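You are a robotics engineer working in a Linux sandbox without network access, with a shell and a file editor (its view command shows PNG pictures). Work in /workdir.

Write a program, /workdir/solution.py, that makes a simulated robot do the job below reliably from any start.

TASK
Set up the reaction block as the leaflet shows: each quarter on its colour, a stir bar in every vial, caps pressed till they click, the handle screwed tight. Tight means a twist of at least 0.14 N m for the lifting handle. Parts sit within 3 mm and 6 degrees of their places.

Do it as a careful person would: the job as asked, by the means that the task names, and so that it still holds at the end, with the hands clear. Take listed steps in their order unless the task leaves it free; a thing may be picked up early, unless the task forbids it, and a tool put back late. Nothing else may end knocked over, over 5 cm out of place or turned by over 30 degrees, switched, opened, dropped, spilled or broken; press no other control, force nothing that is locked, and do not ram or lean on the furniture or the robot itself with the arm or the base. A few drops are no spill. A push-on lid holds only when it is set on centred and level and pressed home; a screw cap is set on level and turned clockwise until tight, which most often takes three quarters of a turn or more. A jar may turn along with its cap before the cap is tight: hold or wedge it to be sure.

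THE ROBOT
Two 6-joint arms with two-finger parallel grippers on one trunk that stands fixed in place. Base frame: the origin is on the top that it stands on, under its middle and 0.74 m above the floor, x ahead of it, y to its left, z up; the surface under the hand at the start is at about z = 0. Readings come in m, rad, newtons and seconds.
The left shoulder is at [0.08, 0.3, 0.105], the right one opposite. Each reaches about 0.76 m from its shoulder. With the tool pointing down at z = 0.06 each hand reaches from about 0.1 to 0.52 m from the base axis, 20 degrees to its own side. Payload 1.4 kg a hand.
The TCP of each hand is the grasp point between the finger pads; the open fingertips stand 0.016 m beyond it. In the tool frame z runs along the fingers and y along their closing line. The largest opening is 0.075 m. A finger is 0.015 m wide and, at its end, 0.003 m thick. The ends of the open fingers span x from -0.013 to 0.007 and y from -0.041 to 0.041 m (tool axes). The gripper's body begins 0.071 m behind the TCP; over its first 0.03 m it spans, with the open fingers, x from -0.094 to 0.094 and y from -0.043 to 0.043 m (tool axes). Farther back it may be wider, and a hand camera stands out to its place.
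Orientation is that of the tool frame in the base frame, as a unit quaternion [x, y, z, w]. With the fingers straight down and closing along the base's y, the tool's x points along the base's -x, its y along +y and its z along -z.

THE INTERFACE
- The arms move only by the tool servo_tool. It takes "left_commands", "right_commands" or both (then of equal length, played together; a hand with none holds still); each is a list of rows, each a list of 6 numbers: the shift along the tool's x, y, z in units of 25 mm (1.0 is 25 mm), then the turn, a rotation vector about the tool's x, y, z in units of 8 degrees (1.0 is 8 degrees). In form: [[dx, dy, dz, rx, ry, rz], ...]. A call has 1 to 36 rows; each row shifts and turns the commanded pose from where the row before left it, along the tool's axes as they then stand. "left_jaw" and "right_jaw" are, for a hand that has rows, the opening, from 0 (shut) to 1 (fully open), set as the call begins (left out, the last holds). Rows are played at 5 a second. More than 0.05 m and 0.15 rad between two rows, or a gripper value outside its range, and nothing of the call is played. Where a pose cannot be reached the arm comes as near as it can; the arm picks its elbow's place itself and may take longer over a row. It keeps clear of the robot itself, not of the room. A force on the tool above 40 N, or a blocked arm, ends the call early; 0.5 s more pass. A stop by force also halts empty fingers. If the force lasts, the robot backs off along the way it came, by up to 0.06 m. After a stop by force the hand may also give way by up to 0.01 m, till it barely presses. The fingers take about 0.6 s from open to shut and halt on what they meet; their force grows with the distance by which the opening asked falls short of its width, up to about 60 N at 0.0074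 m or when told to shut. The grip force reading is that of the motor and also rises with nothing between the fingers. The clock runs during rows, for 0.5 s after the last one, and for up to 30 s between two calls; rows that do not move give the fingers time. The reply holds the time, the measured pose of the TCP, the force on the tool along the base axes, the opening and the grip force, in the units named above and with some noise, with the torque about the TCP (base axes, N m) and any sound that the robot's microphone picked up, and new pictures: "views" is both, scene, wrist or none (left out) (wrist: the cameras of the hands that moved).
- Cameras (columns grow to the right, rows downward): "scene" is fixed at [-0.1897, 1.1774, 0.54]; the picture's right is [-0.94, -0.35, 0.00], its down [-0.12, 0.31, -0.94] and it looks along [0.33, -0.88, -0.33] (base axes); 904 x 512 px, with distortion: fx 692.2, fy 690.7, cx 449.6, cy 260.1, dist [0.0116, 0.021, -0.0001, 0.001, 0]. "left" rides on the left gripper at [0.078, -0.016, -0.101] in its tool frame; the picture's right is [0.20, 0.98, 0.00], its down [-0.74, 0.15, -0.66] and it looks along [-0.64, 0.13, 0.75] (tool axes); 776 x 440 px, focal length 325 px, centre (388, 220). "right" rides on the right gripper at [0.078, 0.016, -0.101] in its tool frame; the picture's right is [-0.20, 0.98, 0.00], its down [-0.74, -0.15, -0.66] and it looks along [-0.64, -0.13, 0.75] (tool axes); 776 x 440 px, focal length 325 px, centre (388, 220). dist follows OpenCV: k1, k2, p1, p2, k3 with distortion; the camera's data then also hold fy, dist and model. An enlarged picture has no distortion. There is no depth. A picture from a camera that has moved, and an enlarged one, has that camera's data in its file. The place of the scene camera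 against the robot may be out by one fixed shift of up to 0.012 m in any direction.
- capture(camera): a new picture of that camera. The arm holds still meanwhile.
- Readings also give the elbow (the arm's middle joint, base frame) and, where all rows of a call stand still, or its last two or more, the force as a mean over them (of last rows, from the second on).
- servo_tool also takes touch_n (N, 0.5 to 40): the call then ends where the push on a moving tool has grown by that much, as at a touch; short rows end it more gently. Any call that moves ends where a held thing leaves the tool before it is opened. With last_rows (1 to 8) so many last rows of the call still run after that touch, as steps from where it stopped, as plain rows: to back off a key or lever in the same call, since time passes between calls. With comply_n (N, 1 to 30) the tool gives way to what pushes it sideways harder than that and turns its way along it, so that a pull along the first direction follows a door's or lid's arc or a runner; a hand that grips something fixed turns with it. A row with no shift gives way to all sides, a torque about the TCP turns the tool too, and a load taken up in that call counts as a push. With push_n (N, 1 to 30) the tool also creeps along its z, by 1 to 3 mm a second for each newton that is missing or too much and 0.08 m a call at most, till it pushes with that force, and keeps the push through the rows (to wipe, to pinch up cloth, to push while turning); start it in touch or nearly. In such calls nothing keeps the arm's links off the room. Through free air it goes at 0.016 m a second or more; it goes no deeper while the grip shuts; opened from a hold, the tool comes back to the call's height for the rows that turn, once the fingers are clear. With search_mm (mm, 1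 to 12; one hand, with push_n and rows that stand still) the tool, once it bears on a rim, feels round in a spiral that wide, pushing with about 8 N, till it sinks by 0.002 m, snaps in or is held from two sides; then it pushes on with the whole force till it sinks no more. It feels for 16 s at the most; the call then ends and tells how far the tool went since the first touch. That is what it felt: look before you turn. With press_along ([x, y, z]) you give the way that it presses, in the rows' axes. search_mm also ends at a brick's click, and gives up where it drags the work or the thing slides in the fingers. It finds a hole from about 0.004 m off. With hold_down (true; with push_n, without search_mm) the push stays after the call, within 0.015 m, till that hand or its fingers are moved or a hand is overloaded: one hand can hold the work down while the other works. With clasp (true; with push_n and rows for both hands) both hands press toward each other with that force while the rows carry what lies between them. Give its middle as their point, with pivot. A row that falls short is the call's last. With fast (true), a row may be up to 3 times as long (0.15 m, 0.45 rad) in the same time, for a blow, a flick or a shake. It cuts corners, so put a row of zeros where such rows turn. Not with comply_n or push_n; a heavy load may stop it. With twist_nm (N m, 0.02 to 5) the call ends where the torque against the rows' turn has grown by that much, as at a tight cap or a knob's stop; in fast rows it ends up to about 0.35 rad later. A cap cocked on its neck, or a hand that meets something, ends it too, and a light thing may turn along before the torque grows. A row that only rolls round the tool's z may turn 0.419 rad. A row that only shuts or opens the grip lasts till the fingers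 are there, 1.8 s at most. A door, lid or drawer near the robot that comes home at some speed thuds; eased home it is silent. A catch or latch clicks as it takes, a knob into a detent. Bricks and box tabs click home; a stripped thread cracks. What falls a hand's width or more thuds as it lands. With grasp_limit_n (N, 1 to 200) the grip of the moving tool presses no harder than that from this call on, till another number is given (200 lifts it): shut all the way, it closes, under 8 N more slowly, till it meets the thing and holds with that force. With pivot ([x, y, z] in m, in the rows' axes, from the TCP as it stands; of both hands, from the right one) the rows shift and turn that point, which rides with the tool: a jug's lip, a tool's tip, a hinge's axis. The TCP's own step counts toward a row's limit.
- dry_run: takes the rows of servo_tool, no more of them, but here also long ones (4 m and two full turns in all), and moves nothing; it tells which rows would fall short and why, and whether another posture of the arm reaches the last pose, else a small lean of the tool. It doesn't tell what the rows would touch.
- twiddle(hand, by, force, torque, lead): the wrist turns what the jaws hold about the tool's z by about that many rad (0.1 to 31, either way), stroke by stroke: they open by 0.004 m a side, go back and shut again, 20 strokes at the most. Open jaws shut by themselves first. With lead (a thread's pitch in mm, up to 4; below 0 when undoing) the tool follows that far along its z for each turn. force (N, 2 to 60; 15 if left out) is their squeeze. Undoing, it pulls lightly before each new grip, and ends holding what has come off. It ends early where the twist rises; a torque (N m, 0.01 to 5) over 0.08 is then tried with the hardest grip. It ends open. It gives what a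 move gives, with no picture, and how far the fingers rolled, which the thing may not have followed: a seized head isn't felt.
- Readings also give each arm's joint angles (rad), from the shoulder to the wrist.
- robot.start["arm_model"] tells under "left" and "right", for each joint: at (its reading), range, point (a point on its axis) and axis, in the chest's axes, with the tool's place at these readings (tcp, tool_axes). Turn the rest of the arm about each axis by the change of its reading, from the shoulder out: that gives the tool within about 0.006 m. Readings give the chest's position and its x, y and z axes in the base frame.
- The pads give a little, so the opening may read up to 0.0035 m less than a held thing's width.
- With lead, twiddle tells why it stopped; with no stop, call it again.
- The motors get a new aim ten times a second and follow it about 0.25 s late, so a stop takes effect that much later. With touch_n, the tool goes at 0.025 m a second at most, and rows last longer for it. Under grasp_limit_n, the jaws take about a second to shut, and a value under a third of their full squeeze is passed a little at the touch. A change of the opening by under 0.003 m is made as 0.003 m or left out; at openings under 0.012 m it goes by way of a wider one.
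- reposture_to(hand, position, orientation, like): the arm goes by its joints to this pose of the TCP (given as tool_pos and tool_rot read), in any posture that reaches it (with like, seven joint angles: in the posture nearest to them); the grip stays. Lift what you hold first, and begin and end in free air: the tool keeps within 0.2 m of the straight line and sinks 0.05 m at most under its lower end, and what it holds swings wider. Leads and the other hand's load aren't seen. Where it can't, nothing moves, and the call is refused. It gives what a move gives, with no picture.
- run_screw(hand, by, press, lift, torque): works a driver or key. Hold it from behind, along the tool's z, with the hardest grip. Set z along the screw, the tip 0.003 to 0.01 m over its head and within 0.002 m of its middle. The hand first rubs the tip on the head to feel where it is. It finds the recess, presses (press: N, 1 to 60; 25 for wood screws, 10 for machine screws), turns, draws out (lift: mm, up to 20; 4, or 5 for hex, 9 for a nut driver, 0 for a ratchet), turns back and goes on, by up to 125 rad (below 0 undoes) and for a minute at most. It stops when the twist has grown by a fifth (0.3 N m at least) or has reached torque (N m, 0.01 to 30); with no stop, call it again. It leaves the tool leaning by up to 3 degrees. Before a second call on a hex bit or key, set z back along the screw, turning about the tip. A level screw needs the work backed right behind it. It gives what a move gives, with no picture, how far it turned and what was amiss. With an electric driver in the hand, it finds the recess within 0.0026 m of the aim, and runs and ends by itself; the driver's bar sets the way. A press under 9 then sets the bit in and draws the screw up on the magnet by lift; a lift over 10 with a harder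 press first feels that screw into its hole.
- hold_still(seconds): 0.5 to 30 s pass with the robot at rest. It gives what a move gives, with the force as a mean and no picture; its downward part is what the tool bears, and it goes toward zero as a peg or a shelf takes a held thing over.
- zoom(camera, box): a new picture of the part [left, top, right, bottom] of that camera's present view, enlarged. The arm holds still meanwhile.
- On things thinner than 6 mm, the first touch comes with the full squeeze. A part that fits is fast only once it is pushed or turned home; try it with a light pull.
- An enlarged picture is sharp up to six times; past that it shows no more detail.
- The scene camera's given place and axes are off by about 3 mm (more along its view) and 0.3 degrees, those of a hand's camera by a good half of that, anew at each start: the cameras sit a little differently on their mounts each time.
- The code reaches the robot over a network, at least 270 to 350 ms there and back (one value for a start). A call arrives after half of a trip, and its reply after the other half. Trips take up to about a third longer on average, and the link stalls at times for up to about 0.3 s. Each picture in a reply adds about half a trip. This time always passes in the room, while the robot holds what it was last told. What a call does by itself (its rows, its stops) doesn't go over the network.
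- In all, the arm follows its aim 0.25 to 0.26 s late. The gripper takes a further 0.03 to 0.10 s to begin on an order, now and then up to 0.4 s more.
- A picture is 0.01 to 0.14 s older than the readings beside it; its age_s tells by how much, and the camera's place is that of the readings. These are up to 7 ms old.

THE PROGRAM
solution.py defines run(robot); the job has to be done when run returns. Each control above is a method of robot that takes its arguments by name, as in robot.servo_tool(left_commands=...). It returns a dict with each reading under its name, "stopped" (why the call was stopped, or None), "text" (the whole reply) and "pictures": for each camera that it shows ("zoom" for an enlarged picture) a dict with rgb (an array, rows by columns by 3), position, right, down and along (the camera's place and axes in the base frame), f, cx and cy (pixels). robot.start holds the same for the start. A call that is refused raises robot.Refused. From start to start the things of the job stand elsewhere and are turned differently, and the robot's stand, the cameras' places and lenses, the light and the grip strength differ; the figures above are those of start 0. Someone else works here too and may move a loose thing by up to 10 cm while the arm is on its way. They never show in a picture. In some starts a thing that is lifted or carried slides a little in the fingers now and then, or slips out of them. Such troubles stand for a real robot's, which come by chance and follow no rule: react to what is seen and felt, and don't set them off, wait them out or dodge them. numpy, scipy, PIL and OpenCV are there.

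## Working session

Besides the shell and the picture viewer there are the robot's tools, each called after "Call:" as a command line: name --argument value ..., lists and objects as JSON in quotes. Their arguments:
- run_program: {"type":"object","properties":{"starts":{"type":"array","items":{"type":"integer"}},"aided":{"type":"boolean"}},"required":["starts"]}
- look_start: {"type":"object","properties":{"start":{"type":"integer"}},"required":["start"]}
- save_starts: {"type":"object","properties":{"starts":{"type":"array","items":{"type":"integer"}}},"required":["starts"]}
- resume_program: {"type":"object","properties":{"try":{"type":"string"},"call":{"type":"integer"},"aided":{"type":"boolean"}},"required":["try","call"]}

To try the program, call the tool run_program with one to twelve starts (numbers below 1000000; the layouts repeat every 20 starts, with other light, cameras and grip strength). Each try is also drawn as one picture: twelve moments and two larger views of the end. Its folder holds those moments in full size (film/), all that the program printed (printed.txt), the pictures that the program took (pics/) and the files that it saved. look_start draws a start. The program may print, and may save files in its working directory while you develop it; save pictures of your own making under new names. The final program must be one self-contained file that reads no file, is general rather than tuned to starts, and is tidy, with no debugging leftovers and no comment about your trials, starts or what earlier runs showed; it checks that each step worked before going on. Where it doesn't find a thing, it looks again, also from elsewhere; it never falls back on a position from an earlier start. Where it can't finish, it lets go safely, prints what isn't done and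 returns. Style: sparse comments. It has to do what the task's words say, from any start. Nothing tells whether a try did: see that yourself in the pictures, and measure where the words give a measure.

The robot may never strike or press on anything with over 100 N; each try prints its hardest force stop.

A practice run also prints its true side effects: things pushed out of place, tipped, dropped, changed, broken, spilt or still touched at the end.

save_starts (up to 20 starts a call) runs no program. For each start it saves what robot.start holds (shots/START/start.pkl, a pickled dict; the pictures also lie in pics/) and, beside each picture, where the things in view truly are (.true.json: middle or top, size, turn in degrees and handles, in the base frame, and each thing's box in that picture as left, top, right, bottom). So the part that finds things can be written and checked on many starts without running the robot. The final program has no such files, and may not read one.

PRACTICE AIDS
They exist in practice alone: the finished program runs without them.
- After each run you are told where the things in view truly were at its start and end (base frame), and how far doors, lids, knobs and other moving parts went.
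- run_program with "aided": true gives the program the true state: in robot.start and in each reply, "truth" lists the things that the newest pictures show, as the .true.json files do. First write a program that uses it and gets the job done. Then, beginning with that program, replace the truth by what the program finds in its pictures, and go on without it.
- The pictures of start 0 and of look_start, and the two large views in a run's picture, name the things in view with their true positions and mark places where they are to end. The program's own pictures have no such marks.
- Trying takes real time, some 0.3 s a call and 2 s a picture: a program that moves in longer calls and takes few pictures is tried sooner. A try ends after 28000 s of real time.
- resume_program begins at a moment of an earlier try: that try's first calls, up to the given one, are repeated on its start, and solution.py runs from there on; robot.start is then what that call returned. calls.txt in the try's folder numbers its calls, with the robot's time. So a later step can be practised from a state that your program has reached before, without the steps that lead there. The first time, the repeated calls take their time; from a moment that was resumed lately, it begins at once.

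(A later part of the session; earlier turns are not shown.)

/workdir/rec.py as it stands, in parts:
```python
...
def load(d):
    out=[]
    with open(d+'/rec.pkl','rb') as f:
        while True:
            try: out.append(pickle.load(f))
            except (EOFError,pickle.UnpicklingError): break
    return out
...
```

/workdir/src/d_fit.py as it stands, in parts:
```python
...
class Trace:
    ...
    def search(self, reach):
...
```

```bash
cd /workdir; grep -v -E "cal |^\[[0-9]+ [0-9]+ cpu[0-9]+\] (Stirrer|Leaflet|Ring|Quarter|Handle|Vial|Cap|Probe|Bar) " runs/012_start0/log.txt | cut -c1-230
```

```text
[54 145 cpu20] PLAN Quarter red 0.6924 left [369.281 202.26   21.156] tilt 22.5  [277.1    -3.312  72.701]
[57 167 cpu21] inspect Quarter 0.9634 94 [ 1.049 -1.595  1.948 -1.977  3.33  -0.908] TR [-10.5   2.1  -0. ] tilt 0/1
[59 170 cpu21] inspect Quarter 0.9188 208 [ 0.294  0.024  0.068 -0.347 -1.054 -0.676] TR [-10.8   2.1  -0.1] tilt 0/1
[63 176 cpu21] at grasp [-0.968  0.205  2.345] [-0.824 -0.344  1.965] [-2.7   0.6   0.9   0.04  0.    0.03]
[64 177 cpu21] gap 0.0122 0.0141
[70 187 cpu21] register 0.8679 124 part 0.8722 70 [ 0.293  0.758  2.201 -4.984  0.14  -9.045] cam [ 1.466  0.84   0.616  0.219 -9.146  1.792] TR [ 2.  -0.   1.2] tilt 1/1
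[70 187 cpu21] line up 0 [ 2.584  0.473 -1.918] [-0.253  0.431 -0.774]
[74 192 cpu21] register 0.8051 124 part 0.8661 59 [ 0.169 -0.288 -0.259  5.894 -1.127  4.233] cam [-0.332  0.091 -0.073  1.247 -0.962  1.589] TR [ 0.3 -0.6  0.5] tilt 0/1
[74 192 cpu21] line up 1 [-1.872 -0.628 -1.03 ] [ 0.008 -0.428  0.38 ]
[78 197 cpu21] sink 0.004 [-0.539  0.093  5.542] [-1.2  -1.    1.    0.11  0.04  0.11]
[79 199 cpu21] sink 0 [-0.717  0.5    0.121] [ 0.    0.2   1.8   0.09  0.07 -0.01]
[83 203 cpu21] register 0.8074 81 part 0.9412 82 [0.331 0.095 0.166 3.073 3.056 7.285] cam [ 0.694  0.378  0.933 -3.773 -2.67   0.868] TR [ 0.2 -0.9  0.3] tilt 0/1
[83 203 cpu21] verify [-0.627  0.047  0.163] [0.15  0.121] 0.9412 ([0.273, -0.008, 0.089], 0)
[83 203 cpu22] PLAN Handle black 0.2381 left [274.868 229.154  41.697] tilt 22.5  [250.818  22.425 106.934]
[85 208 cpu22] inspect Handle 0.7377 88 [ 1.082 -1.488  0.86  -7.528 24.18  -0.146] TR [nan nan nan] tilt -1/2
[89 214 cpu22] at grasp [ 0.084 -0.049 -0.366] [ 0.084 -0.049 -0.366] [-0.1   0.9   2.6   0.05  0.05 -0.01]
[90 216 cpu22] gap 0.027 0.0265
[96 225 cpu22] register 0.8524 156 part 0.796 66 [ -1.569  -0.277  -2.983   0.527 -10.709  -0.283] cam [-0.225  0.827  0.547  4.911 -0.341  1.768] TR [nan nan nan] tilt -1/0
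[96 225 cpu22] line up 0 [0.56  0.43  4.817] [ 0.208  0.591 -0.042]
[99 228 cpu23] register 0.8543 155 part 0.7965 70 [ 0.007 -0.028  0.257  2.226  5.358 -0.879] cam [ 0.507 -0.304  0.42  -0.939 -0.196 -0.563] TR [nan nan nan] tilt -1/1
[99 228 cpu23] line up 1 [ 0.278 -0.836  1.497] [ 0.008 -0.264 -0.054]
[103 234 cpu23] sink 0.004 [ 2.76  -0.785  4.766] [ 2.   -2.9   2.    0.07  0.05  0.01]
[103 234 cpu23] strokes [  35. -100.] [253.578  21.641 111.7  ]
[104 242 cpu23] stroke 0.2753 [-2.028 -1.032  3.322] 0.879 [-2.1  -0.5   1.3   0.11  0.11  0.1 ] 0.027 None
[108 262 cpu23] stroke 0.6485 [-1.084  0.608  0.761] 0.6692 [-3.2   1.9   0.    0.19  0.03  0.04] 0.027 None
[112 282 cpu23] stroke 1.0213 [-0.32   0.734  0.288] 0.7711 [-3.5   0.3   0.1   0.07  0.02  0.05] 0.027 None
[116 302 cpu23] stroke 1.3942 [-0.573  1.042  1.225] 0.7847 [-3.6   1.3   0.8   0.21  0.07  0.09] 0.027 None
[120 323 cpu23] stroke 1.7663 [-0.225  1.979  1.511] 1.0242 [-2.    2.    0.4   0.02  0.    0.07] 0.027 None
[121 324 cpu23] tighten 0.862 [-1.5   0.1   0.4   0.18  0.22  0.03]
[122 325 cpu23] tighten 0.861 [-3.6   3.2  -2.2   0.22  0.25  0.09]
[123 326 cpu23] tighten 0.914 [-2.1   1.6   0.9   0.2   0.26  0.08]
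[124 328 cpu23] tighten 0.9598 [-4.2   4.9  -0.5   0.04  0.07  0.12]
[125 329 cpu23] tighten 0.742 [ 1.4  -1.8   0.2   0.35  0.28  0.12]
[129 348 cpu23] stroke 2.1399 [-0.81   0.76   1.501] 0.4951 [-2.1   0.1   0.1   0.06 -0.08  0.1 ] 0.027 None
[133 368 cpu23] stroke 2.5142 [-0.463  2.382  0.168] 0.265 [-4.    1.1   0.5  -0.05 -0.15  0.1 ] 0.027 None
[137 387 cpu23] stroke 2.8892 [-0.967  0.502  0.371] 0.0076 [-5.6   2.4   0.3  -0.23 -0.29  0.06] 0.027 None
[141 407 cpu23] stroke 3.2631 [-1.412  1.575  0.374] 0.4026 [-3.7   2.1  -0.1  -0.05 -0.11  0.07] 0.027 None
[145 427 cpu23] stroke 3.6357 [-0.581  1.97   0.921] 0.8383 [-2.7   1.7   0.7   0.02 -0.04  0.08] 0.027 None
[149 444 cpu23] STOPPED stopped in row 24 (left hand): the torque grew by the amount asked; the commanded pose is now the measured one
[149 444 cpu23] stroke 3.9402 [-1.643  0.112  0.438] 25.3934 [ 0.9  -0.2   0.6  -0.02 -0.09 -0.08] 0.027 stopped in row 24 (left hand): the torque grew by the amount asked; the commanded pose is now the measured one
[150 446 cpu23] tighten 0.1917 [-0.6  -0.4   1.   -0.01 -0.11  0.17]
[151 446 cpu23] tighten 0.1256 [-0.8  -0.8   0.9  -0.03 -0.15  0.22]
[155 451 cpu23] register 0.797 159 part 0.6738 87 [  1.365  -0.59   -0.896  24.361 -13.951  -0.107] cam [ 0.927 -1.379  0.367 -7.716 -9.082  1.431] TR [nan nan nan] tilt -1/2
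[155 451 cpu23] verify [-0.18  -0.471 -0.897] [  1.72  -99.631] 0.6738 None
[155 451 cpu26] PLAN Vial label 1.2222 right [ 295.417 -429.415   34.949] tilt 22.5  [276.588  -2.798  78.372]
[158 463 cpu26] inspect Vial 0.743 112 [ 0.322  0.065  3.166  0.145  5.97  -0.011] TR [-4.9 -0.6 -7.1] tilt 0/1
[160 466 cpu26] inspect Vial 0.7637 217 [ 0.682 -0.311  0.31   4.48   8.175 -0.056] TR [-5.9 -0.2 -7.4] tilt 0/1
[163 471 cpu26] at grasp [ 0.083  0.354 -2.672] [-1.015 -0.15  -2.464] [ 0.6  -1.5  -0.5   0.   -0.02 -0.02]
[164 473 cpu26] gap 0.0262 0.026
[168 481 cpu27] register 0.6879 124 part 0.8108 70 [-0.3   -0.056  0.477  7.349 -4.661  2.899] cam [ 1.364 -1.248 -0.372 20.055  0.373 -2.657] TR [ 1.1 -1.5 -4. ] tilt 1/0
[168 481 cpu27] line up 0 [ 1.729  0.373 -1.26 ] [-0.849 -0.08   0.068]
[171 484 cpu27] register 0.6331 118 part 0.789 73 [ 0.279  0.238 -0.196 -2.043  1.809 -0.731] cam [ 0.688 -0.764  0.898  6.005  0.293 -1.097] TR [ 0.4 -1.7 -3.1] tilt 1/0
[171 484 cpu27] line up 1 [0.735 0.564 1.134] [-0.508  0.032 -0.111]
[172 484 cpu27] register 0.6433 119 part 0.8115 72 [-0.165 -0.187 -0.134  3.052 -3.996  1.377] cam [-0.038 -0.101  0.078  0.909 -0.568 -0.408] TR [-0.2 -1.1 -4.1] tilt 1/0
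[172 484 cpu27] line up 2 [0.67  0.347 1.274] [-0.266  0.014 -0.081]
[175 490 cpu27] sink 0.0205 [-0.109  0.586 22.038] [2.9  1.3  1.2  0.08 0.07 0.04]
[176 492 cpu27] sink 0.0 [1.003 0.926 4.516] [ 4.2   1.8   6.7  -0.09  0.04  0.02]
[177 494 cpu27] sink 0.0 [ 0.198 -0.469  4.211] [ 0.4   0.5   2.2   0.11 -0.02  0.02]
[182 500 cpu27] register 0.572 169 part 0.8437 108 [-0.492  1.808  5.86  25.671 17.79   0.011] cam [-0.895  0.79  -1.021  0.366  4.746  4.335] TR [ 0.1 -0.4 -6. ] tilt 0/2
[182 500 cpu27] verify [0.624 1.389 5.569] [  2.035 -60.352] 0.8437 ([0.269, -0.004, 0.108], 0)
[182 500 cpu28] PLAN Bar label 0.6291 left [ 192.521 -136.228   19.286] tilt 22.5  [279.672  -5.085 152.656]
[185 512 cpu28] inspect Bar 0.639 33 [ 2.203  0.858 -3.569 -3.759  0.059  5.163] TR [-9.7  0.4  2.3] tilt 0/0
[187 515 cpu28] inspect Bar 0.6936 65 [ -0.039  -0.447   0.157 -23.648  -2.391 115.234] TR [-9.7  0.8  2.1] tilt 0/2
[192 522 cpu28] at grasp [ 0.552  1.705 -0.995] [-0.416  1.306  0.068] [-0.7   8.   -1.1  -0.02  0.    0.02]
[193 524 cpu28] gap 0.0175 0.018
[196 529 cpu28] register 0.6395 325 part 0.6842 16 [-0.9    0.004  1.282 -0.45  -0.568  0.634] cam [ 0.484 -0.584  0.386  7.46  -3.495  1.267] TR [-2.8  2.2 10.5] tilt 3/4
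[201 535 cpu29] register 0.4108 71 part 0.6098 8 [ 1.053  0.006 -1.039 -0.853  0.644  1.199] cam [-0.079  0.621 -0.495 -0.833 -2.847  0.798] TR [-0.7  2.1  8.8] tilt 0/0
[201 535 cpu29] line up 0 [-3.039  1.976  1.358] [-0.005  0.549  0.308]
[203 537 cpu29] register 0.4791 59 part 0.6549 8 [-0.002  0.001 -0.004 -0.077 -0.045  0.115] cam [ 0.297  0.028  0.367 -1.064 -0.286  0.461] TR [ 0.7 -0.1  9.6] tilt 0/0
[203 537 cpu29] line up 1 [-0.925  1.414  0.505] [-0.137  0.146 -0.006]
[205 539 cpu29] register 0.4508 58 part 0.6769 9 [ 0.042  0.002 -0.063 -0.179  0.029  0.279] cam [-0.177  0.429 -0.278  1.162  1.467  0.264] TR [ 0.1 -0.1  9.6] tilt 0/0
[205 539 cpu29] line up 2 [ 0.141 -0.037 -0.085] [-0.176  0.099 -0.01 ]
[206 539 cpu29] register 0.4721 57 part 0.602 9 [-0.031 -0.001  0.036  0.097 -0.027 -0.156] cam [ 0.22  -0.276 -0.239 -0.517 -0.027 -0.292] TR [ 1.3 -0.6  9.9] tilt 0/0
[206 539 cpu29] line up 3 [ 0.357 -0.16  -0.349] [-0.139  0.097  0.   ]
[210 545 cpu29] bar over [-0.845 -0.081  0.151]
[214 553 cpu29] bar 0.0 26.5235 [327.14  147.696] 994.3 ([0.272, -0.008, 0.084], 0)
[214 553 cpu30] PLAN Cap orange 0.8425 left [ 232.43  -167.842   11.343] tilt 30.0  [280.079 -10.025 136.865]
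[216 558 cpu30] inspect Cap 0.8465 46 [-2.114 -0.925  0.598 -5.356 10.975 -0.069] TR [ 9.6 71.7  0.1] tilt 0/1
[218 561 cpu30] inspect Cap 0.8898 89 [ 0.277 -0.034  0.966 -1.068 -0.01   0.053] TR [ 9.3 71.8 -0.9] tilt 0/1
[222 567 cpu30] at grasp [-0.128  1.522 -0.55 ] [ 0.149  0.411 -0.539] [-0.7   6.5   0.2   0.08  0.06  0.06]
[223 568 cpu30] gap 0.0319 0.0338
[228 576 cpu30] register 0.4718 64 part 0.5099 8 [ 2.305 -0.371  2.909 -0.144  3.949  0.024] cam [ 1.931  0.218  0.384  0.675 -5.038  7.298] TR [ -29.2  -91.9 -135.4] tilt 0/7
[228 576 cpu30] line up 0 [ 0.682  2.232 -3.022] [ 0.06   0.093 -0.404]
[230 578 cpu30] register 0.5143 71 part 0.641 11 [ 0.254  0.015 -0.138  0.289 -7.874 -0.162] cam [-0.894  0.565  0.925 -0.32  -1.866 -2.047] TR [ -29.7  -88.4 -135.6] tilt 0/7
[230 578 cpu30] line up 1 [-2.009 -1.423 -0.276] [-1.038  1.287  0.003]
[234 582 cpu31] register 0.5357 54 part 0.7059 12 [ 0.222 -0.009 -0.489 -0.666 10.787  0.372] cam [ 0.223 -0.011 -0.13   0.056 -1.387 -0.126] TR [ -32.1  -88.7 -139. ] tilt 0/7
[234 582 cpu31] line up 2 [ 1.295 -1.841  2.104] [-0.039 -0.099 -0.12 ]
[237 586 cpu31] sink 0.0085 [-0.127  0.308  8.501] [ 4.8  -6.9   4.6   0.09  0.03  0.03]
[238 588 cpu31] press 2 [-1.141  1.508  7.939] [0.295 0.238 0.021] [-1.    2.5  -2.2  -0.04 -0.05  0.  ] 0.0319 False [ 0.     9.003  7.595 11.047 -0.38   0.008]
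[239 589 cpu31] press 4 [-1.885  2.849  3.166] [1.091 0.696 0.037] [ 2.1  -3.7   2.9   0.05  0.05  0.04] 0.0319 False [-0.011 18.178 15.562 18.911 -0.661  0.209]
[240 590 cpu31] press 7 [-2.228  2.617 -4.241] [1.371 0.88  0.06 ] [ 0.3   0.7   4.7  -0.08 -0.01 -0.05] 0.0319 False [ 0.212 24.337 39.789 12.275 -2.112  0.704]
[241 592 cpu31] press 10 [-1.866  2.008 -5.434] [-0.614 -0.558 -0.037] [ 1.2  -0.9  13.1  -0.07 -0.07 -0.05] 0.0319 False [  1.688  20.47   79.503 -15.104  -4.877   2.695]
[245 597 cpu31] register 0.4727 48 part 0.0 12 [0. 0. 0. 0. 0. 0.] cam [-0.25  -0.813 -0.275 -6.293 -0.794 -2.125] TR [ -28.7  -95.2 -123.3] tilt 0/6
[245 597 cpu31] verify [-2.892  0.394 -0.331] [ 1.133 10.058] 0.0 ([0.24, -0.097, 0.012], 0)
[251 608 cpu31] press 2 [-0.718  0.483  3.622] [ 0.378  0.232 -0.16 ] [ 1.7  -0.4   1.3   0.03  0.01 -0.03] 0.0004 False [ 0.     8.962  7.843 12.813 -0.484 -0.001]
[252 609 cpu31] press 4 [-2.003  2.87   0.406] [ 0.887  0.695 -0.105] [-0.4  -0.8   3.2   0.01 -0.02  0.05] 0.0004 False [ 0.359 16.019 18.717 21.441 -0.819 -0.773]
[253 610 cpu31] press 7 [-0.374  1.814 -1.038] [ 0.576  0.27  -0.007] [ 1.2  -1.9   8.7   0.03  0.01 -0.03] 0.0004 False [ 0.108 23.512 41.518 19.61  -0.046 -2.702]
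[254 612 cpu31] press 10 [-0.946  1.883 -1.608] [ 0.057  0.006 -0.066] [ 1.4  -2.3  12.4  -0.01 -0.04 -0.01] 0.0004 False [-0.79  29.698 66.24  15.685 -1.128 -5.511]
[255 613 cpu31] press 13 [-0.598  1.978 -2.38 ] [-0.346 -0.328  0.084] [ 0.4  -1.4  17.7   0.04 -0.01  0.  ] 0.0004 False [-1.607 44.31  79.603 20.587 -1.178 -8.668]
[256 614 cpu31] press 16 [-0.833  2.006 -3.19 ] [-0.243 -0.383  0.168] [-2.5   4.3  16.2  -0.12 -0.02 -0.05] 0.0004 False [ -2.791  66.377  82.583  34.99   -2.366 -10.803]
[257 616 cpu31] press 20 [-0.632  1.632 -5.199] [ 0.202 -0.041  0.218] [-1.8   3.7  19.9  -0.16 -0.07 -0.01] 0.0004 False [ -3.083  94.723  88.101  52.572  -6.129 -12.141]
[260 620 cpu31] register 0.5237 54 part 0.0238 13 [ 0.164  0.084  0.194 -0.693  1.549 -0.008] cam [-0.022 -0.382  0.138  2.219  0.329 -0.736] TR [ -28.1  -95.5 -123.5] tilt 0/6
[260 620 cpu31] verify [-2.996  1.079 -0.147] [ 1.434 10.004] 0.0238 ([0.24, -0.097, 0.012], 0)
[260 620 cpu32] PLAN Probe orange 0.3344 right [273.126 157.702  56.314] tilt 30.0  [260.786 -29.877  78.578]
[263 632 cpu32] inspect Probe 0.808 71 [-0.742  1.453 -0.502 22.284 -0.894 -0.235] TR [-8.3  1.   0.2] tilt 2/2
[269 640 cpu32] at grasp [-1.603  1.02   0.086] [ 0.965 -0.344 -1.169] [ 1.    4.1   1.3   0.02 -0.01  0.01]
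[270 642 cpu32] gap 0.0118 0.013
[275 652 cpu32] register 0.575 312 part 0.8458 44 [-0.72  -0.858 -0.902  7.645  3.152 -4.412] cam [ 0.376  0.05  -0.124  6.059  4.134  4.703] TR [-0.5  0.9 -0.5] tilt 1/0
[275 652 cpu32] line up 0 [1.421 1.131 0.913] [-0.011  0.    -0.635]
[278 655 cpu32] register 0.6377 322 part 0.901 44 [ 0.388  0.12  -0.348 -0.75   1.611  0.379] cam [-0.662  0.984 -0.195 -3.58  -1.102  8.478] TR [-1.7  0.9 -0.7] tilt 1/0
[278 655 cpu32] line up 1 [-1.382 -0.644 -0.985] [ 0.436 -0.144 -0.562]
[280 657 cpu33] register 0.6502 318 part 0.897 44 [-0.413 -0.087  0.342  0.747 -1.65  -0.39 ] cam [-0.08   0.104  0.026 -0.397 -1.676  1.626] TR [-1.2  0.3 -0.5] tilt 1/0
[280 657 cpu33] line up 2 [-0.022  0.622  0.006] [ 0.055  0.25  -0.219]
[284 663 cpu33] sink 0.0205 [-0.9    0.583 22.191] [ 2.9   3.1   3.   -0.09  0.05  0.03]
[285 665 cpu33] sink 0.0 [0.135 0.088 0.719] [2.2  1.8  1.8  0.01 0.05 0.02]
[289 669 cpu33] register 0.6813 302 part 0.8362 65 [  1.689  -0.544  -1.972 -29.413  -6.422   0.477] cam [ 1.551  0.37  -0.513  3.064 -3.597  0.84 ] TR [-1.9 -0.8  0.8] tilt 2/2
[289 669 cpu33] verify [ 1.012  0.202 -1.829] [ 1.723 50.035] 0.8362 ([0.25, -0.028, 0.127], 2)
[291 675 cpu33] DONE
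```

```bash
cd /workdir && cat > dev/sounds.py <<'E'
import pickle,sys,re
for d in sys.argv[1:]:
    f=open(d+'/rec.pkl','rb')
    while True:
        try: n,name,k,r,p=pickle.load(f)
        except EOFError: break
        t=r.get('text','')
        ks=[a for a in r if 'sound' in a or 'hear' in a]
        m=[l for l in t.split('\n') if re.search('click|sound|thud|crack|heard|microph',l,re.I)]
        if m or ks: print(d[-8:],n,name,ks,[l[:200] for l in m])
E
python3 dev/sounds.py runs/012_start*; python3 - <<'E'
import pickle
f=open('/workdir/runs/012_start0/rec.pkl','rb')
while True:
    n,name,k,r,p=pickle.load(f)
    if n==241: print(r['text'][:1500]); print(r.keys()); break
E
```

```text
2_start0 256 servo_tool ['heard'] ['heard: snap']
2_start7 238 servo_tool ['heard'] ['heard: snap']
2_start9 264 servo_tool ['heard'] ['heard: snap']
clock: 591.9
left_tool_pos: [0.2739, 0.0012, 0.1513]
left_tool_rot: [0.411, 0.891, -0.083, 0.175]
left_force: [1.2, -0.9, 13.1]
left_wrist_torque: [-0.07, -0.07, -0.05]
left_finger_gap: 0.0319
left_grasp_force: 28.4
left_joint angles: [0.953, 0.176, 0.0, 1.534, 1.042, 1.6, 0.082]
left_elbow: [0.098, 0.246, 0.3651]
right_tool_pos: [0.2112, -0.4253, 0.209]
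right_tool_rot: [0.347, 0.927, -0.059, 0.129]
right_force: [0.9, -0.3, 0.4]
right_wrist_torque: [0.0, -0.03, 0.01]
right_finger_gap: 0.0403
right_grasp_force: 0.2
right_joint angles: [-0.675, -0.316, 0.0, 1.737, 1.438, 1.6, 0.038]
right_elbow: [0.0119, -0.261, 0.356]
left joints allow a turn about the tool's z of: [2.269, -1.92]
chest position: [0.0, 0.0002, 0.1051]
chest axes: [[1.0, 0.0, 0.0001], [0.0, 1.0, 0.0], [-0.0001, 0.0, 1.0]]
dict_keys(['stopped', 'text', 'clock', 'left_tool_pos', 'left_tool_rot', 'left_force', 'left_wrist_torque', 'left_finger_gap', 'left_grasp_force', 'left_joint angles', 'left_elbow', 'right_tool_pos', 'right_tool_rot', 'right_force', 'right_wrist_torque', 'right_finger_gap', 'right_grasp_force', 'right_joint angles', 'right_elbow', "left joints allow a turn about the tool's z of", 'chest position', 'chest axes', 'truth'])
```

```bash
cd /workdir && for s in 2 7; do echo == $s; grep -v -E "cal |register|^\[[0-9]+ [0-9]+ cpu[0-9]+\] (Stirrer|Leaflet|Ring|Quarter|Handle|Vial|Cap|Probe|Bar) " runs/012_start$s/log.txt | cut -c1-170; done
```

```text
== 2
[53 141 cpu22] PLAN Quarter red 0.714 left [409.91  324.454  23.918] tilt 15.0  [347.571 104.893  73.247]
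[56 165 cpu22] inspect Quarter 0.7669 98 [-0.977  0.05  -0.6    1.188 14.906 -2.098] TR [ 23.6 -12.9  -0.1] tilt 0/1
[62 174 cpu22] at grasp [0.75  0.118 1.55 ] [1.104 1.117 2.139] [0.6  0.   0.2  0.01 0.02 0.03]
[63 176 cpu22] gap 0.013 0.0144
[71 187 cpu22] line up 0 [-0.134  0.645 -2.746] [-0.296 -0.145  0.114]
[75 192 cpu22] line up 1 [ 0.081  0.792 -2.194] [-0.255 -0.015  0.058]
[78 196 cpu22] sink 0.004 [ 0.367 -0.282  4.144] [ 3.   -3.7   0.3   0.04  0.01  0.03]
[82 201 cpu23] verify [0.626 0.475 0.184] [0.132 0.044] 0.8009 ([0.368, 0.09, 0.089], 0)
[82 201 cpu23] PLAN Handle black 0.1835 left [328.511 363.977  44.632] tilt 22.5  [323.236 132.437 107.514]
[84 205 cpu23] inspect Handle 0.7664 80 [-0.377 -0.188  1.532  3.983 -2.346 -0.045] TR [nan nan nan] tilt -1/0
[86 208 cpu23] inspect Handle 0.7516 170 [-0.116 -0.262 -0.142 -1.373 -1.209  0.012] TR [nan nan nan] tilt -1/0
[91 215 cpu23] at grasp [0.769 0.629 0.932] [0.653 0.276 2.318] [ 5.2   1.4   2.9  -0.01  0.07  0.05]
[92 217 cpu23] gap 0.0268 0.0265
[96 224 cpu24] line up 0 [-2.34  -1.372 -3.222] [-0.159 -1.509  0.617]
[100 228 cpu24] line up 1 [ 0.109  0.845 -0.909] [-0.347 -0.077  0.169]
[104 233 cpu24] sink 0.004 [ 1.162 -0.336  5.32 ] [ 2.6  -2.2   2.3   0.22  0.24  0.01]
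[104 233 cpu24] strokes [  45. -115.] [324.399 132.101 112.833]
[105 243 cpu24] stroke 0.3161 [-0.598 -2.276  4.182] 1.2057 [-3.9   0.   -2.1   0.19  0.39  0.04] 0.0268 None
[106 244 cpu24] tighten 0.4646 [ 3.9  -1.5   2.    0.11  0.35  0.04]
[107 246 cpu24] tighten 0.1075 [ 2.9  -1.5   1.4   0.19  0.51  0.08]
[111 249 cpu24] verify [-0.899 -2.429  0.684] [   2.1   -109.209] 0.661 None
[111 249 cpu26] PLAN Vial label 1.8781 left [485.265 -17.829  37.364] tilt 30.0  [348.182 104.908  78.971]
[113 256 cpu27] inspect Vial 0.6199 122 [ -3.626   2.843   4.824 -17.027   4.012   0.047] TR [ 14.2 -19.5  -5.2] tilt 0/1
[115 259 cpu27] inspect Vial 0.606 244 [ 0.169 -1.837 -2.196  0.06  -3.346 -0.183] TR [ 14.2 -17.7  -3. ] tilt 0/1
[120 266 cpu27] at grasp [-0.391  0.289  0.065] [-0.391  0.289  0.065] [-5.    4.9  -1.8   0.05  0.    0.  ]
[121 268 cpu27] gap 0.0255 0.026
[125 275 cpu27] line up 0 [-0.857 -1.861 -5.532] [-0.516  0.434 -0.011]
[127 276 cpu27] line up 1 [ 2.012 -1.301 -2.579] [0.718 1.341 0.025]
[129 279 cpu27] line up 2 [-3.085  2.938  0.932] [-0.706 -1.508 -0.096]
[133 283 cpu28] line up 3 [ 0.212  0.048 -0.019] [-0.065 -0.017  0.077]
[134 285 cpu28] sink 0.0205 [-0.207 -0.14  20.793] [ 1.4  -1.3   1.7   0.07  0.07  0.06]
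[135 287 cpu28] sink 0.0 [ 0.369 -1.137  6.017] [ 3.6  -1.    5.5   0.15  0.18 -0.04]
[136 289 cpu28] sink 0.0 [-0.809  0.289  5.147] [ 3.1  -1.6   1.8  -0.01  0.13 -0.09]
[141 296 cpu28] verify [-1.435  0.286 -0.843] [  0.612 -40.094] 0.7308 ([0.363, 0.096, 0.108], 0)
[141 296 cpu28] PLAN Bar label 0.7138 left [274.51  -27.567  21.449] tilt 15.0  [347.693 105.624 146.869]
[143 300 cpu28] inspect Bar 0.5833 33 [ 0.272 -0.598 -1.731  3.833  0.092 44.946] TR [10.2 -6.8 -1.7] tilt 0/0
[145 303 cpu28] inspect Bar 0.6957 66 [ 0.731  0.134 -1.46   7.316  0.642 40.197] TR [ 9.5 -7.  -0.3] tilt 0/1
[147 306 cpu28] at grasp [ 0.909  0.743 -0.161] [ 0.909  0.743 -0.161] [-0.5  -1.9   3.    0.04  0.04  0.06]
[148 308 cpu28] gap 0.0174 0.018
[155 319 cpu29] line up 0 [0.04  0.477 9.153] [0.532 0.395 0.32 ]
[157 321 cpu29] line up 1 [-0.552 -0.127 -3.414] [ 0.08  -0.07   0.145]
[159 323 cpu29] line up 2 [-0.701 -1.137  0.68 ] [ 0.213 -0.03   0.273]
[166 331 cpu29] bar over [-0.232 -1.332  1.691]
[170 340 cpu30] bar 0.0833 5.9383 [369.064 237.781] 1295.1 ([0.364, 0.094, 0.084], 45)
[170 340 cpu30] PLAN Cap orange 0.1594 left [316.009 -46.099   9.471] tilt 15.0  [350.05  105.641 131.169]
[172 348 cpu31] inspect Cap 0.7674 48 [  -1.813   -6.825    2.779 -104.164  -14.156   22.723] TR [42.9 50.3 -0.2] tilt 0/6
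[174 350 cpu31] inspect Cap 0.4763 96 [-0.567  1.142  1.461 90.976 50.321 -0.113] TR [43.2 49.7 -1.7] tilt 0/1
[177 356 cpu31] at grasp [-0.818  2.338 -0.217] [-0.491  1.894 -0.871] [-2.8   4.4  -1.6  -0.02  0.03 -0.04]
[178 358 cpu31] gap 0.0 0.0338
[180 362 cpu31] TROUBLE the grip failed
[180 362 cpu32] PLAN Cap orange 0.5122 left [405.728 -51.891  10.391] tilt 22.5  [350.05  105.641 131.169]
[182 364 cpu32] inspect Cap 0.8632 39 [ -1.685  -1.966   2.254 -14.077  16.625  -0.101] TR [-47.1  51.8  -0.6] tilt 0/1
[184 367 cpu32] inspect Cap 0.8916 88 [-0.665 -0.271 -0.063 -2.986  1.691  0.012] TR [-46.5  52.   -0.6] tilt 0/1
[189 374 cpu32] at grasp [ 0.176 -0.472  2.971] [ 0.176 -0.472  2.971] [-2.2   3.7   0.5   0.02  0.04  0.02]
[190 376 cpu32] gap 0.032 0.0338
[194 382 cpu32] line up 0 [ 0.787 -1.193 -2.637] [-0.391 -1.101  0.096]
[196 384 cpu33] line up 1 [-0.151 -0.48   0.168] [-0.184 -0.219  0.131]
[199 388 cpu33] sink 0.0085 [ 0.61  -0.086  9.344] [ 2.2  -2.8   2.1   0.    0.05  0.  ]
[200 390 cpu33] press 2 [-1.321  0.419  7.561] [ 0.12   0.384 -0.119] [-3.2   1.5  -2.    0.02 -0.06  0.08] 0.032 False [ 0.     8.178  7.512 10.079  1.661  0.085]
[201 391 cpu33] press 4 [-1.371  0.732  6.999] [ 0.207  0.403 -0.052] [ 0.2  -0.8   3.8   0.01  0.02  0.01] 0.032 False [-0.052 15.594 16.395 16.782  4.326 -0.386]
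[202 392 cpu33] press 7 [-0.408  0.15   6.436] [ 0.086  0.212 -0.048] [ 0.8  -0.6   8.6   0.05  0.05 -0.02] 0.032 False [-0.181 25.77  31.455 22.554  8.309 -1.164]
[203 393 cpu33] press 10 [-0.358  0.118  6.154] [-0.099 -0.078 -0.048] [ 1.3  -1.   11.7   0.15  0.06  0.  ] 0.032 False [-0.433 34.718 47.919 27.9   12.775 -2.261]
[204 394 cpu33] press 13 [-0.516  0.188  5.352] [-0.068 -0.03  -0.052] [-1.3  -0.3  11.4   0.    0.02 -0.02] 0.032 False [-0.721 47.846 58.967 38.438 17.432 -3.484]
[205 396 cpu33] press 16 [-1.964  2.462  0.867] [0.641 0.511 0.176] [-0.7   0.7  13.9   0.11  0.13 -0.06] 0.032 False [-0.983 61.19  69.883 48.45  22.235 -4.803]
[209 400 cpu33] verify [-2.189  0.605  1.769] [ 4.505 -9.961] 0.6359 ([0.357, -0.002, 0.012], 0)
[215 412 cpu33] press 2 [-1.178  0.361  8.16 ] [-0.15   0.121  0.096] [-1.9   1.5   0.   -0.09 -0.05 -0.01] 0.0003 False [ 0.     8.122  7.489 10.036  1.492  0.051]
[216 413 cpu33] press 4 [-1.178  0.361  8.16 ] [-0.15   0.121  0.096] [-1.6  -0.1   2.6   0.01  0.03 -0.01] 0.0003 False [-0.325 17.979 13.057 20.217  4.097  0.925]
[217 414 cpu33] press 7 [-0.78   0.108  6.558] [0.094 0.503 0.097] [-1.6   0.5   3.3  -0.02 -0.01  0.  ] 0.0003 False [-1.137 34.497 19.473 35.634  9.118  3.062]
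[218 415 cpu33] press 10 [-0.75  -0.275  6.302] [0.07  0.466 0.046] [ 1.7  -1.7  11.4   0.02  0.15  0.03] 0.0003 False [-2.32  44.552 34.339 42.261 15.41   6.14 ]
[219 417 cpu33] press 13 [-0.752 -0.273  5.972] [-0.062  0.259  0.045] [ 1.9  -1.   14.1   0.07  0.22 -0.01] 0.0003 False [-2.956 53.505 50.559 47.779 22.202  9.588]
[220 418 cpu33] press 16 [-0.594 -0.355  4.853] [-0.197 -0.006 -0.036] [-4.6   2.4  13.3  -0.04  0.14  0.03] 0.0003 False [-3.581 64.901 63.653 56.141 29.38  13.323]
[221 420 cpu33] press 20 [-0.869 -0.07   3.967] [-0.089  0.108 -0.105] [-2.9   1.3  19.6   0.06  0.16  0.07] 0.0003 False [-4.308 83.503 76.627 72.292 38.813 17.166]
[222 421 cpu33] press 24 [-2.006  0.601  0.086] [ 0.509  0.488 -0.337] [-2.7   1.7  19.1  -0.09  0.13 -0.01] 0.0003 False [ -5.061 101.527  90.596  86.214  48.581  20.099
[223 422 cpu33] press 28 [-1.572  1.187 -2.647] [ 0.638  0.296 -0.253] [-2.2  -1.   28.3   0.14  0.23  0.03] 0.0003 False [ -3.75  115.195 111.158  89.849  55.516  20.864
[224 424 cpu33] press 32 [-2.045  1.175 -4.011] [ 0.422  0.101 -0.283] [-3.3   0.2  31.3   0.14  0.25  0.04] 0.0003 False [ -2.175 129.503 131.062  93.529  59.579  21.313
[227 428 cpu33] verify [-2.307  1.29   2.925] [ 4.111 -9.917] 0.75 ([0.357, -0.002, 0.012], 0)
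[227 428 cpu33] PLAN Probe orange 0.2878 left [343.425 269.232  57.347] tilt 22.5  [331.787  79.914  78.5  ]
[229 433 cpu34] inspect Probe 0.7921 77 [ 0.228  0.266  1.311  2.108 -1.572  0.031] TR [ 20.4 -10.4  -2.7] tilt 2/1
[232 437 cpu34] at grasp [ 0.108  0.913 -1.033] [0.089 0.692 0.688] [ 4.1  -0.6   1.4   0.03  0.07 -0.01]
[233 440 cpu34] gap 0.0117 0.013
[239 449 cpu34] line up 0 [-0.99   0.376 -3.414] [-0.504  0.135  0.214]
[243 453 cpu35] line up 1 [-0.476  0.361 -2.324] [-0.166 -0.334  0.111]
[247 459 cpu35] sink 0.0205 [-0.519 -0.474 20.671] [ 4.1  -2.4   3.    0.09  0.01 -0.03]
[248 461 cpu35] sink 0.0 [-1.118  1.45  -1.314] [ 3.5  -2.1   2.8   0.03  0.06  0.06]
[252 465 cpu35] verify [0.084 0.431 0.883] [  0.618 -40.028] 0.8 ([0.344, 0.073, 0.127], 0)
[254 471 cpu35] DONE
== 7
[54 142 cpu22] PLAN Quarter red 1.0211 left [467.771 282.038  19.088] tilt 22.5  [363.199  77.983  69.096]
[57 166 cpu22] inspect Quarter 0.8803 114 [-0.13  -1.777 -1.781  0.55   4.328 -0.391] TR [-17.1  15.4   5.7] tilt 0/1
[61 172 cpu22] at grasp [ 0.46  -0.784  1.746] [ 0.637 -0.224  0.216] [ 0.8  -0.5   0.2   0.    0.02 -0.03]
[62 173 cpu22] gap 0.0133 0.0141
[70 187 cpu22] line up 0 [-0.001  0.482 -0.664] [-0.21  -0.036  0.321]
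[72 189 cpu22] line up 1 [-0.904  0.024 -0.293] [-0.363 -0.455  0.034]
[75 194 cpu22] sink 0.004 [0.247 0.362 5.416] [ 0.9  -2.5   0.2   0.07  0.18  0.11]
[76 195 cpu22] sink 0 [0.091 0.465 0.63 ] [0.3  0.   0.9  0.03 0.02 0.  ]
[80 199 cpu22] verify [-0.472  0.048  0.367] [0.334 0.106] 0.8967 ([0.359, 0.083, 0.089], 0)
[80 199 cpu23] PLAN Handle black 0.2884 left [357.488 483.867  40.449] tilt 22.5  [342.174 108.164 103.332]
[82 205 cpu23] inspect Handle 0.6829 57 [ -1.571  -2.177   0.538 -16.918   9.298   0.111] TR [nan nan nan] tilt -1/2
[84 208 cpu23] inspect Handle 0.7523 146 [  1.735   1.87    0.072  22.42  -19.513  -0.01 ] TR [nan nan nan] tilt -1/0
[87 213 cpu23] at grasp [-0.278 -0.209  0.939] [-0.278 -0.209  0.939] [-0.9  -0.1   1.6  -0.09  0.05 -0.07]
[88 214 cpu23] gap 0.0269 0.0265
[94 224 cpu23] line up 0 [-0.287 -0.464 -0.081] [ 0.536 -1.115  0.094]
[97 228 cpu23] line up 1 [-0.531  0.504  0.298] [ 0.036  0.456 -0.063]
[98 228 cpu24] line up 2 [-0.256  0.576 -0.089] [-0.009  0.229 -0.066]
[102 234 cpu24] sink 0.004 [1.099 0.02  3.873] [ 3.7  -3.1   1.8   0.09  0.06 -0.03]
[102 234 cpu24] strokes [  20. -105.] [343.274 108.184 107.205]
[103 244 cpu24] stroke 0.2894 [-1.334 -0.645  3.381] 0.8095 [-3.3   0.5  -1.9  -0.08  0.22  0.07] 0.0269 None
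[107 261 cpu24] stroke 0.6359 [-1.032  0.055  2.607] 0.251 [-6.5   0.7   0.5  -0.05 -0.07  0.13] 0.0269 None
[111 280 cpu24] stroke 0.9811 [-1.192  0.161  2.157] 0.7321 [-2.8   0.1   0.5   0.08  0.01  0.02] 0.0269 None
[115 298 cpu24] stroke 1.3259 [-1.134 -1.078  2.719] 0.8705 [-2.3  -0.7   0.1   0.17  0.23  0.04] 0.0267 None
[119 316 cpu24] stroke 1.6714 [-1.335  0.444  2.257] 0.6232 [-4.4   1.6   0.2  -0.11 -0.11  0.16] 0.0269 None
[123 334 cpu24] stroke 2.0174 [-0.964 -0.1    2.18 ] 0.4609 [-4.5   1.4  -0.6   0.04 -0.04  0.09] 0.0267 None
[127 352 cpu24] stroke 2.3632 [-1.219  0.436  1.006] 0.5182 [-1.1  -0.9   0.8  -0.04 -0.08  0.14] 0.027 None
[131 370 cpu24] stroke 2.709 [-1.119 -0.022  0.809] 0.4771 [-3.8   0.2   0.2  -0.14 -0.16  0.05] 0.0267 None
[135 390 cpu24] stroke 3.0556 [-1.255  0.458  1.24 ] 0.2593 [-2.1   0.   -0.3  -0.01 -0.03  0.04] 0.027 None
[139 408 cpu24] stroke 3.4025 [-1.319 -0.534  1.112] 0.0839 [-4.7  -0.3   0.5  -0.1  -0.02  0.08] 0.0267 None
[143 426 cpu24] stroke 3.7478 [-1.313 -0.046  0.891] 0.7233 [-4.8   0.5   0.6  -0.09 -0.13  0.1 ] 0.0269 None
[147 441 cpu24] STOPPED stopped in row 18 (left hand): the torque grew by the amount asked; the commanded pose is now the measured one
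[147 441 cpu24] stroke 3.9695 [-0.289 -0.987  1.996] 45.1561 [ 0.6  -0.8   0.6   0.03 -0.06 -0.16] 0.0267 stopped in row 18 (left hand): the torque grew by the amount ask
[148 442 cpu24] tighten 0.3542 [-1.9  -0.6   0.1  -0.05 -0.19  0.09]
[149 443 cpu24] tighten 0.105 [ 0.9  -1.2   1.4   0.08 -0.03  0.23]
[153 447 cpu24] verify [ 0.288 -0.033 -0.461] [  1.467 -44.911] 0.795 None
[153 447 cpu28] PLAN Vial label 1.3204 right [446.528 -47.614  33.017] tilt 45.0  [362.716  78.09   74.927]
[156 460 cpu28] inspect Vial 0.6454 106 [-5.444 -4.789  1.972 -8.924 18.918 -0.469] TR [ 3.3 18.1  2. ] tilt 0/0
[158 462 cpu28] inspect Vial 0.6853 198 [-1.408 -0.348  0.028 -7.493 12.409 -0.097] TR [ 4.4 18.2  2. ] tilt 0/1
[163 469 cpu28] at grasp [-0.936 -2.344 -1.041] [-0.846 -1.013 -0.177] [-3.5  -3.3   0.1  -0.01  0.03 -0.03]
[164 471 cpu28] gap 0.0266 0.026
[170 481 cpu28] line up 0 [-1.663  3.076 -1.374] [-0.681 -0.363 -0.172]
[172 483 cpu29] line up 1 [-0.728  0.418 -1.295] [ 0.04  -0.278  0.037]
[176 488 cpu29] sink 0.0205 [-0.572 -1.574 21.394] [ 3.4   2.5   1.6  -0.02  0.1   0.  ]
[177 490 cpu29] sink 0.0 [-1.748 -1.044 -0.895] [ 5.6   3.7   4.9  -0.06  0.1  -0.02]
[181 495 cpu29] verify [ 0.819 -4.472  0.451] [  1.218 100.106] 0.7732 ([0.355, 0.09, 0.108], 0)
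[181 495 cpu29] PLAN Bar label 0.5404 left [277.427 -41.171  15.677] tilt 22.5  [364.796  72.079 143.611]
[184 507 cpu29] inspect Bar 0.6389 33 [ 1.76  -0.847 -3.24  -8.536  0.378 16.938] TR [-4.2  8.   5.6] tilt 0/0
[186 509 cpu29] inspect Bar 0.6842 66 [ -0.102  -0.368   0.29  -10.512  -0.478  68.006] TR [-4.1  8.4  5.3] tilt 0/1
[192 517 cpu29] at grasp [ 0.958 -0.463  1.06 ] [ 1.217 -1.102  0.818] [ 1.8  -4.3   1.1   0.   -0.01  0.09]
[193 519 cpu29] gap 0.0174 0.018
[198 527 cpu30] line up 0 [-0.738 -3.051  1.578] [ 0.232  0.147 -0.08 ]
[201 530 cpu30] line up 1 [-0.833  0.349  0.094] [ 0.141  0.089 -0.084]
[208 539 cpu30] bar over [-1.402  0.717 -0.39 ]
[212 547 cpu30] bar 0.0833 12.5404 [441.369 244.553] 1350.5 ([0.353, 0.084, 0.084], 135)
[212 547 cpu31] PLAN Cap orange 0.6557 left [377.837 -30.315   5.525] tilt 15.0  [363.375  79.256 127.258]
[214 553 cpu31] inspect Cap 0.8439 48 [-3.602 -3.474 -0.025  0.691  4.021 -0.739] TR [-2.3 12.8  6.5] tilt 0/1
[220 562 cpu31] at grasp [ 0.698 -0.832  2.555] [-0.256 -0.484  0.794] [-2.3   2.4   0.7  -0.01 -0.02 -0.02]
[221 564 cpu31] gap 0.0323 0.0338
[226 572 cpu32] line up 0 [ 1.506 -1.24   2.868] [ 0.264 -0.701 -0.217]
[228 574 cpu32] line up 1 [-0.977  0.487  0.943] [ 0.525 -0.177  0.115]
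[232 580 cpu32] sink 0.0085 [1.384 0.164 8.855] [ 2.7  -2.1   1.5   0.03  0.02  0.04]
[233 581 cpu32] press 2 [0.876 0.647 7.985] [-0.053 -0.086  0.065] [ 0.7   0.1   1.4  -0.01 -0.01  0.  ] 0.0323 False [0.    8.857 7.15  7.267 2.002 0.344]
[234 582 cpu32] press 4 [1.632 0.129 7.09 ] [-0.15  -0.226  0.065] [ 2.   -2.    5.6   0.02 -0.07  0.02] 0.0323 False [-1.106 17.891 13.986 15.304  4.18   0.056]
[235 584 cpu32] press 7 [-0.691  1.945  3.087] [0.537 0.441 0.057] [-0.9   0.2   5.3   0.   -0.06 -0.06] 0.0323 False [-3.873 31.255 24.083 30.423  7.624 -1.009]
[236 585 cpu32] press 10 [-0.713  2.183  2.719] [0.418 0.173 0.075] [ 3.7  -1.2  10.9   0.09 -0.13 -0.02] 0.0323 False [-6.861 39.722 42.262 30.452  8.294 -2.797]
[237 586 cpu32] press 13 [0.608 0.202 1.433] [ 0.179 -0.105 -0.052] [ 2.4  -1.1  13.7   0.09 -0.13  0.  ] 0.0323 False [-10.128  51.854  55.555  33.457   7.644  -4.869]
[238 588 cpu32] press 16 [ 0.624 -1.061 -0.018] [-0.045 -0.472 -0.163] [ 2.4  -0.3  17.3   0.05 -0.18 -0.03] 0.0323 False [-12.133  62.386  70.376  40.315   6.985  -7.159
[242 592 cpu32] verify [-2.454 -1.897  0.307] [   3.565 -150.231] 0.7826 ([0.354, 0.088, 0.137], 0)
[247 602 cpu32] press 2 [-0.606  0.084  5.668] [ 0.095 -0.14  -0.018] [-2.4   1.8   0.2  -0.04 -0.02  0.01] 0.0 False [0.    8.935 7.183 7.641 1.745 0.298]
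[248 604 cpu32] press 4 [-0.745  0.181  5.406] [ 0.169 -0.034 -0.018] [-2.2   0.5   2.8   0.02 -0.06  0.01] 0.0 False [ 0.876 19.218 12.615 16.144  2.199  0.939]
[249 605 cpu32] press 7 [-0.556  0.509  5.544] [0.203 0.013 0.039] [ 0.9  -1.    5.7   0.03 -0.08  0.03] 0.0 False [ 3.065 34.763 20.824 27.594  1.59   2.244]
[250 606 cpu32] press 10 [0.106 0.375 4.186] [0.402 0.158 0.067] [-4.    1.5   6.9  -0.01 -0.16  0.07] 0.0 False [ 5.397 50.258 29.348 37.403 -0.494  3.941]
[251 607 cpu32] press 13 [0.67  0.316 4.492] [-0.115  0.45   0.204] [-0.8  -0.6  11.5  -0.01 -0.19  0.06] 0.0 False [ 7.943 60.469 45.276 41.575 -4.315  5.793]
[252 609 cpu32] press 16 [0.128 0.414 3.968] [-0.283  0.307  0.019] [ 1.4  -1.8  18.4   0.06 -0.15  0.03] 0.0 False [ 6.224 69.206 62.815 45.441 -0.728  7.761]
[253 610 cpu32] press 20 [0.237 0.567 3.953] [-0.217  0.261  0.035] [-1.2   0.2  19.3  -0.03 -0.24  0.  ] 0.0 False [ 4.171 85.623 79.656 55.22   5.239  8.293]
[254 611 cpu32] press 24 [-0.922  1.435  0.819] [0.146 0.716 0.038] [-1.3   0.6  23.6  -0.01 -0.26 -0.02] 0.0 False [  1.697 101.891  96.711  64.701  11.122   8.599]
[255 613 cpu32] press 28 [-0.236  1.464 -2.034] [-0.02   0.245 -0.038] [ 1.5   1.   29.4  -0.09 -0.33  0.  ] 0.0 False [ -1.085 114.542 119.619  64.838  17.158   8.718]
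[256 614 cpu32] press 32 [-0.782  1.369 -2.581] [-0.031  0.04  -0.115] [ 1.2   1.5  34.1  -0.06 -0.39 -0.03] 0.0 False [ -4.242 131.252 136.72   71.32   22.518   7.305]
[259 618 cpu32] verify [-2.103 -1.674  0.747] [   3.974 -150.235] 0.7917 ([0.355, 0.088, 0.137], 0)
[259 618 cpu33] PLAN Probe orange 0.3333 left [380.355 248.315  52.067] tilt 22.5  [341.78   55.877  75.014]
[261 623 cpu33] inspect Probe 0.7773 77 [-1.024  0.025  0.797  2.961  4.913  0.016] TR [-15.6  10.8   3.1] tilt 2/1
[263 627 cpu33] at grasp [-0.004 -0.046 -0.3  ] [-0.004 -0.046 -0.3  ] [ 0.9  -1.1   2.9   0.03  0.1  -0.03]
[264 629 cpu33] gap 0.0118 0.013
[270 639 cpu34] line up 0 [-0.266  0.611  3.943] [-0.188 -0.038 -0.133]
[272 641 cpu34] line up 1 [-0.168 -0.096  0.058] [-0.139 -0.199 -0.178]
[273 643 cpu34] sink 0.0205 [ 0.354  0.237 20.33 ] [ 3.5  -2.4   3.6   0.05  0.02 -0.02]
[274 646 cpu34] sink 0.0 [-0.071 -0.31   0.048] [ 3.4  -1.5   3.4   0.04  0.05  0.09]
[278 650 cpu34] verify [0.333 0.044 0.172] [  0.56  -49.841] 0.805 ([0.334, 0.067, 0.127], 1)
[280 656 cpu34] DONE
```

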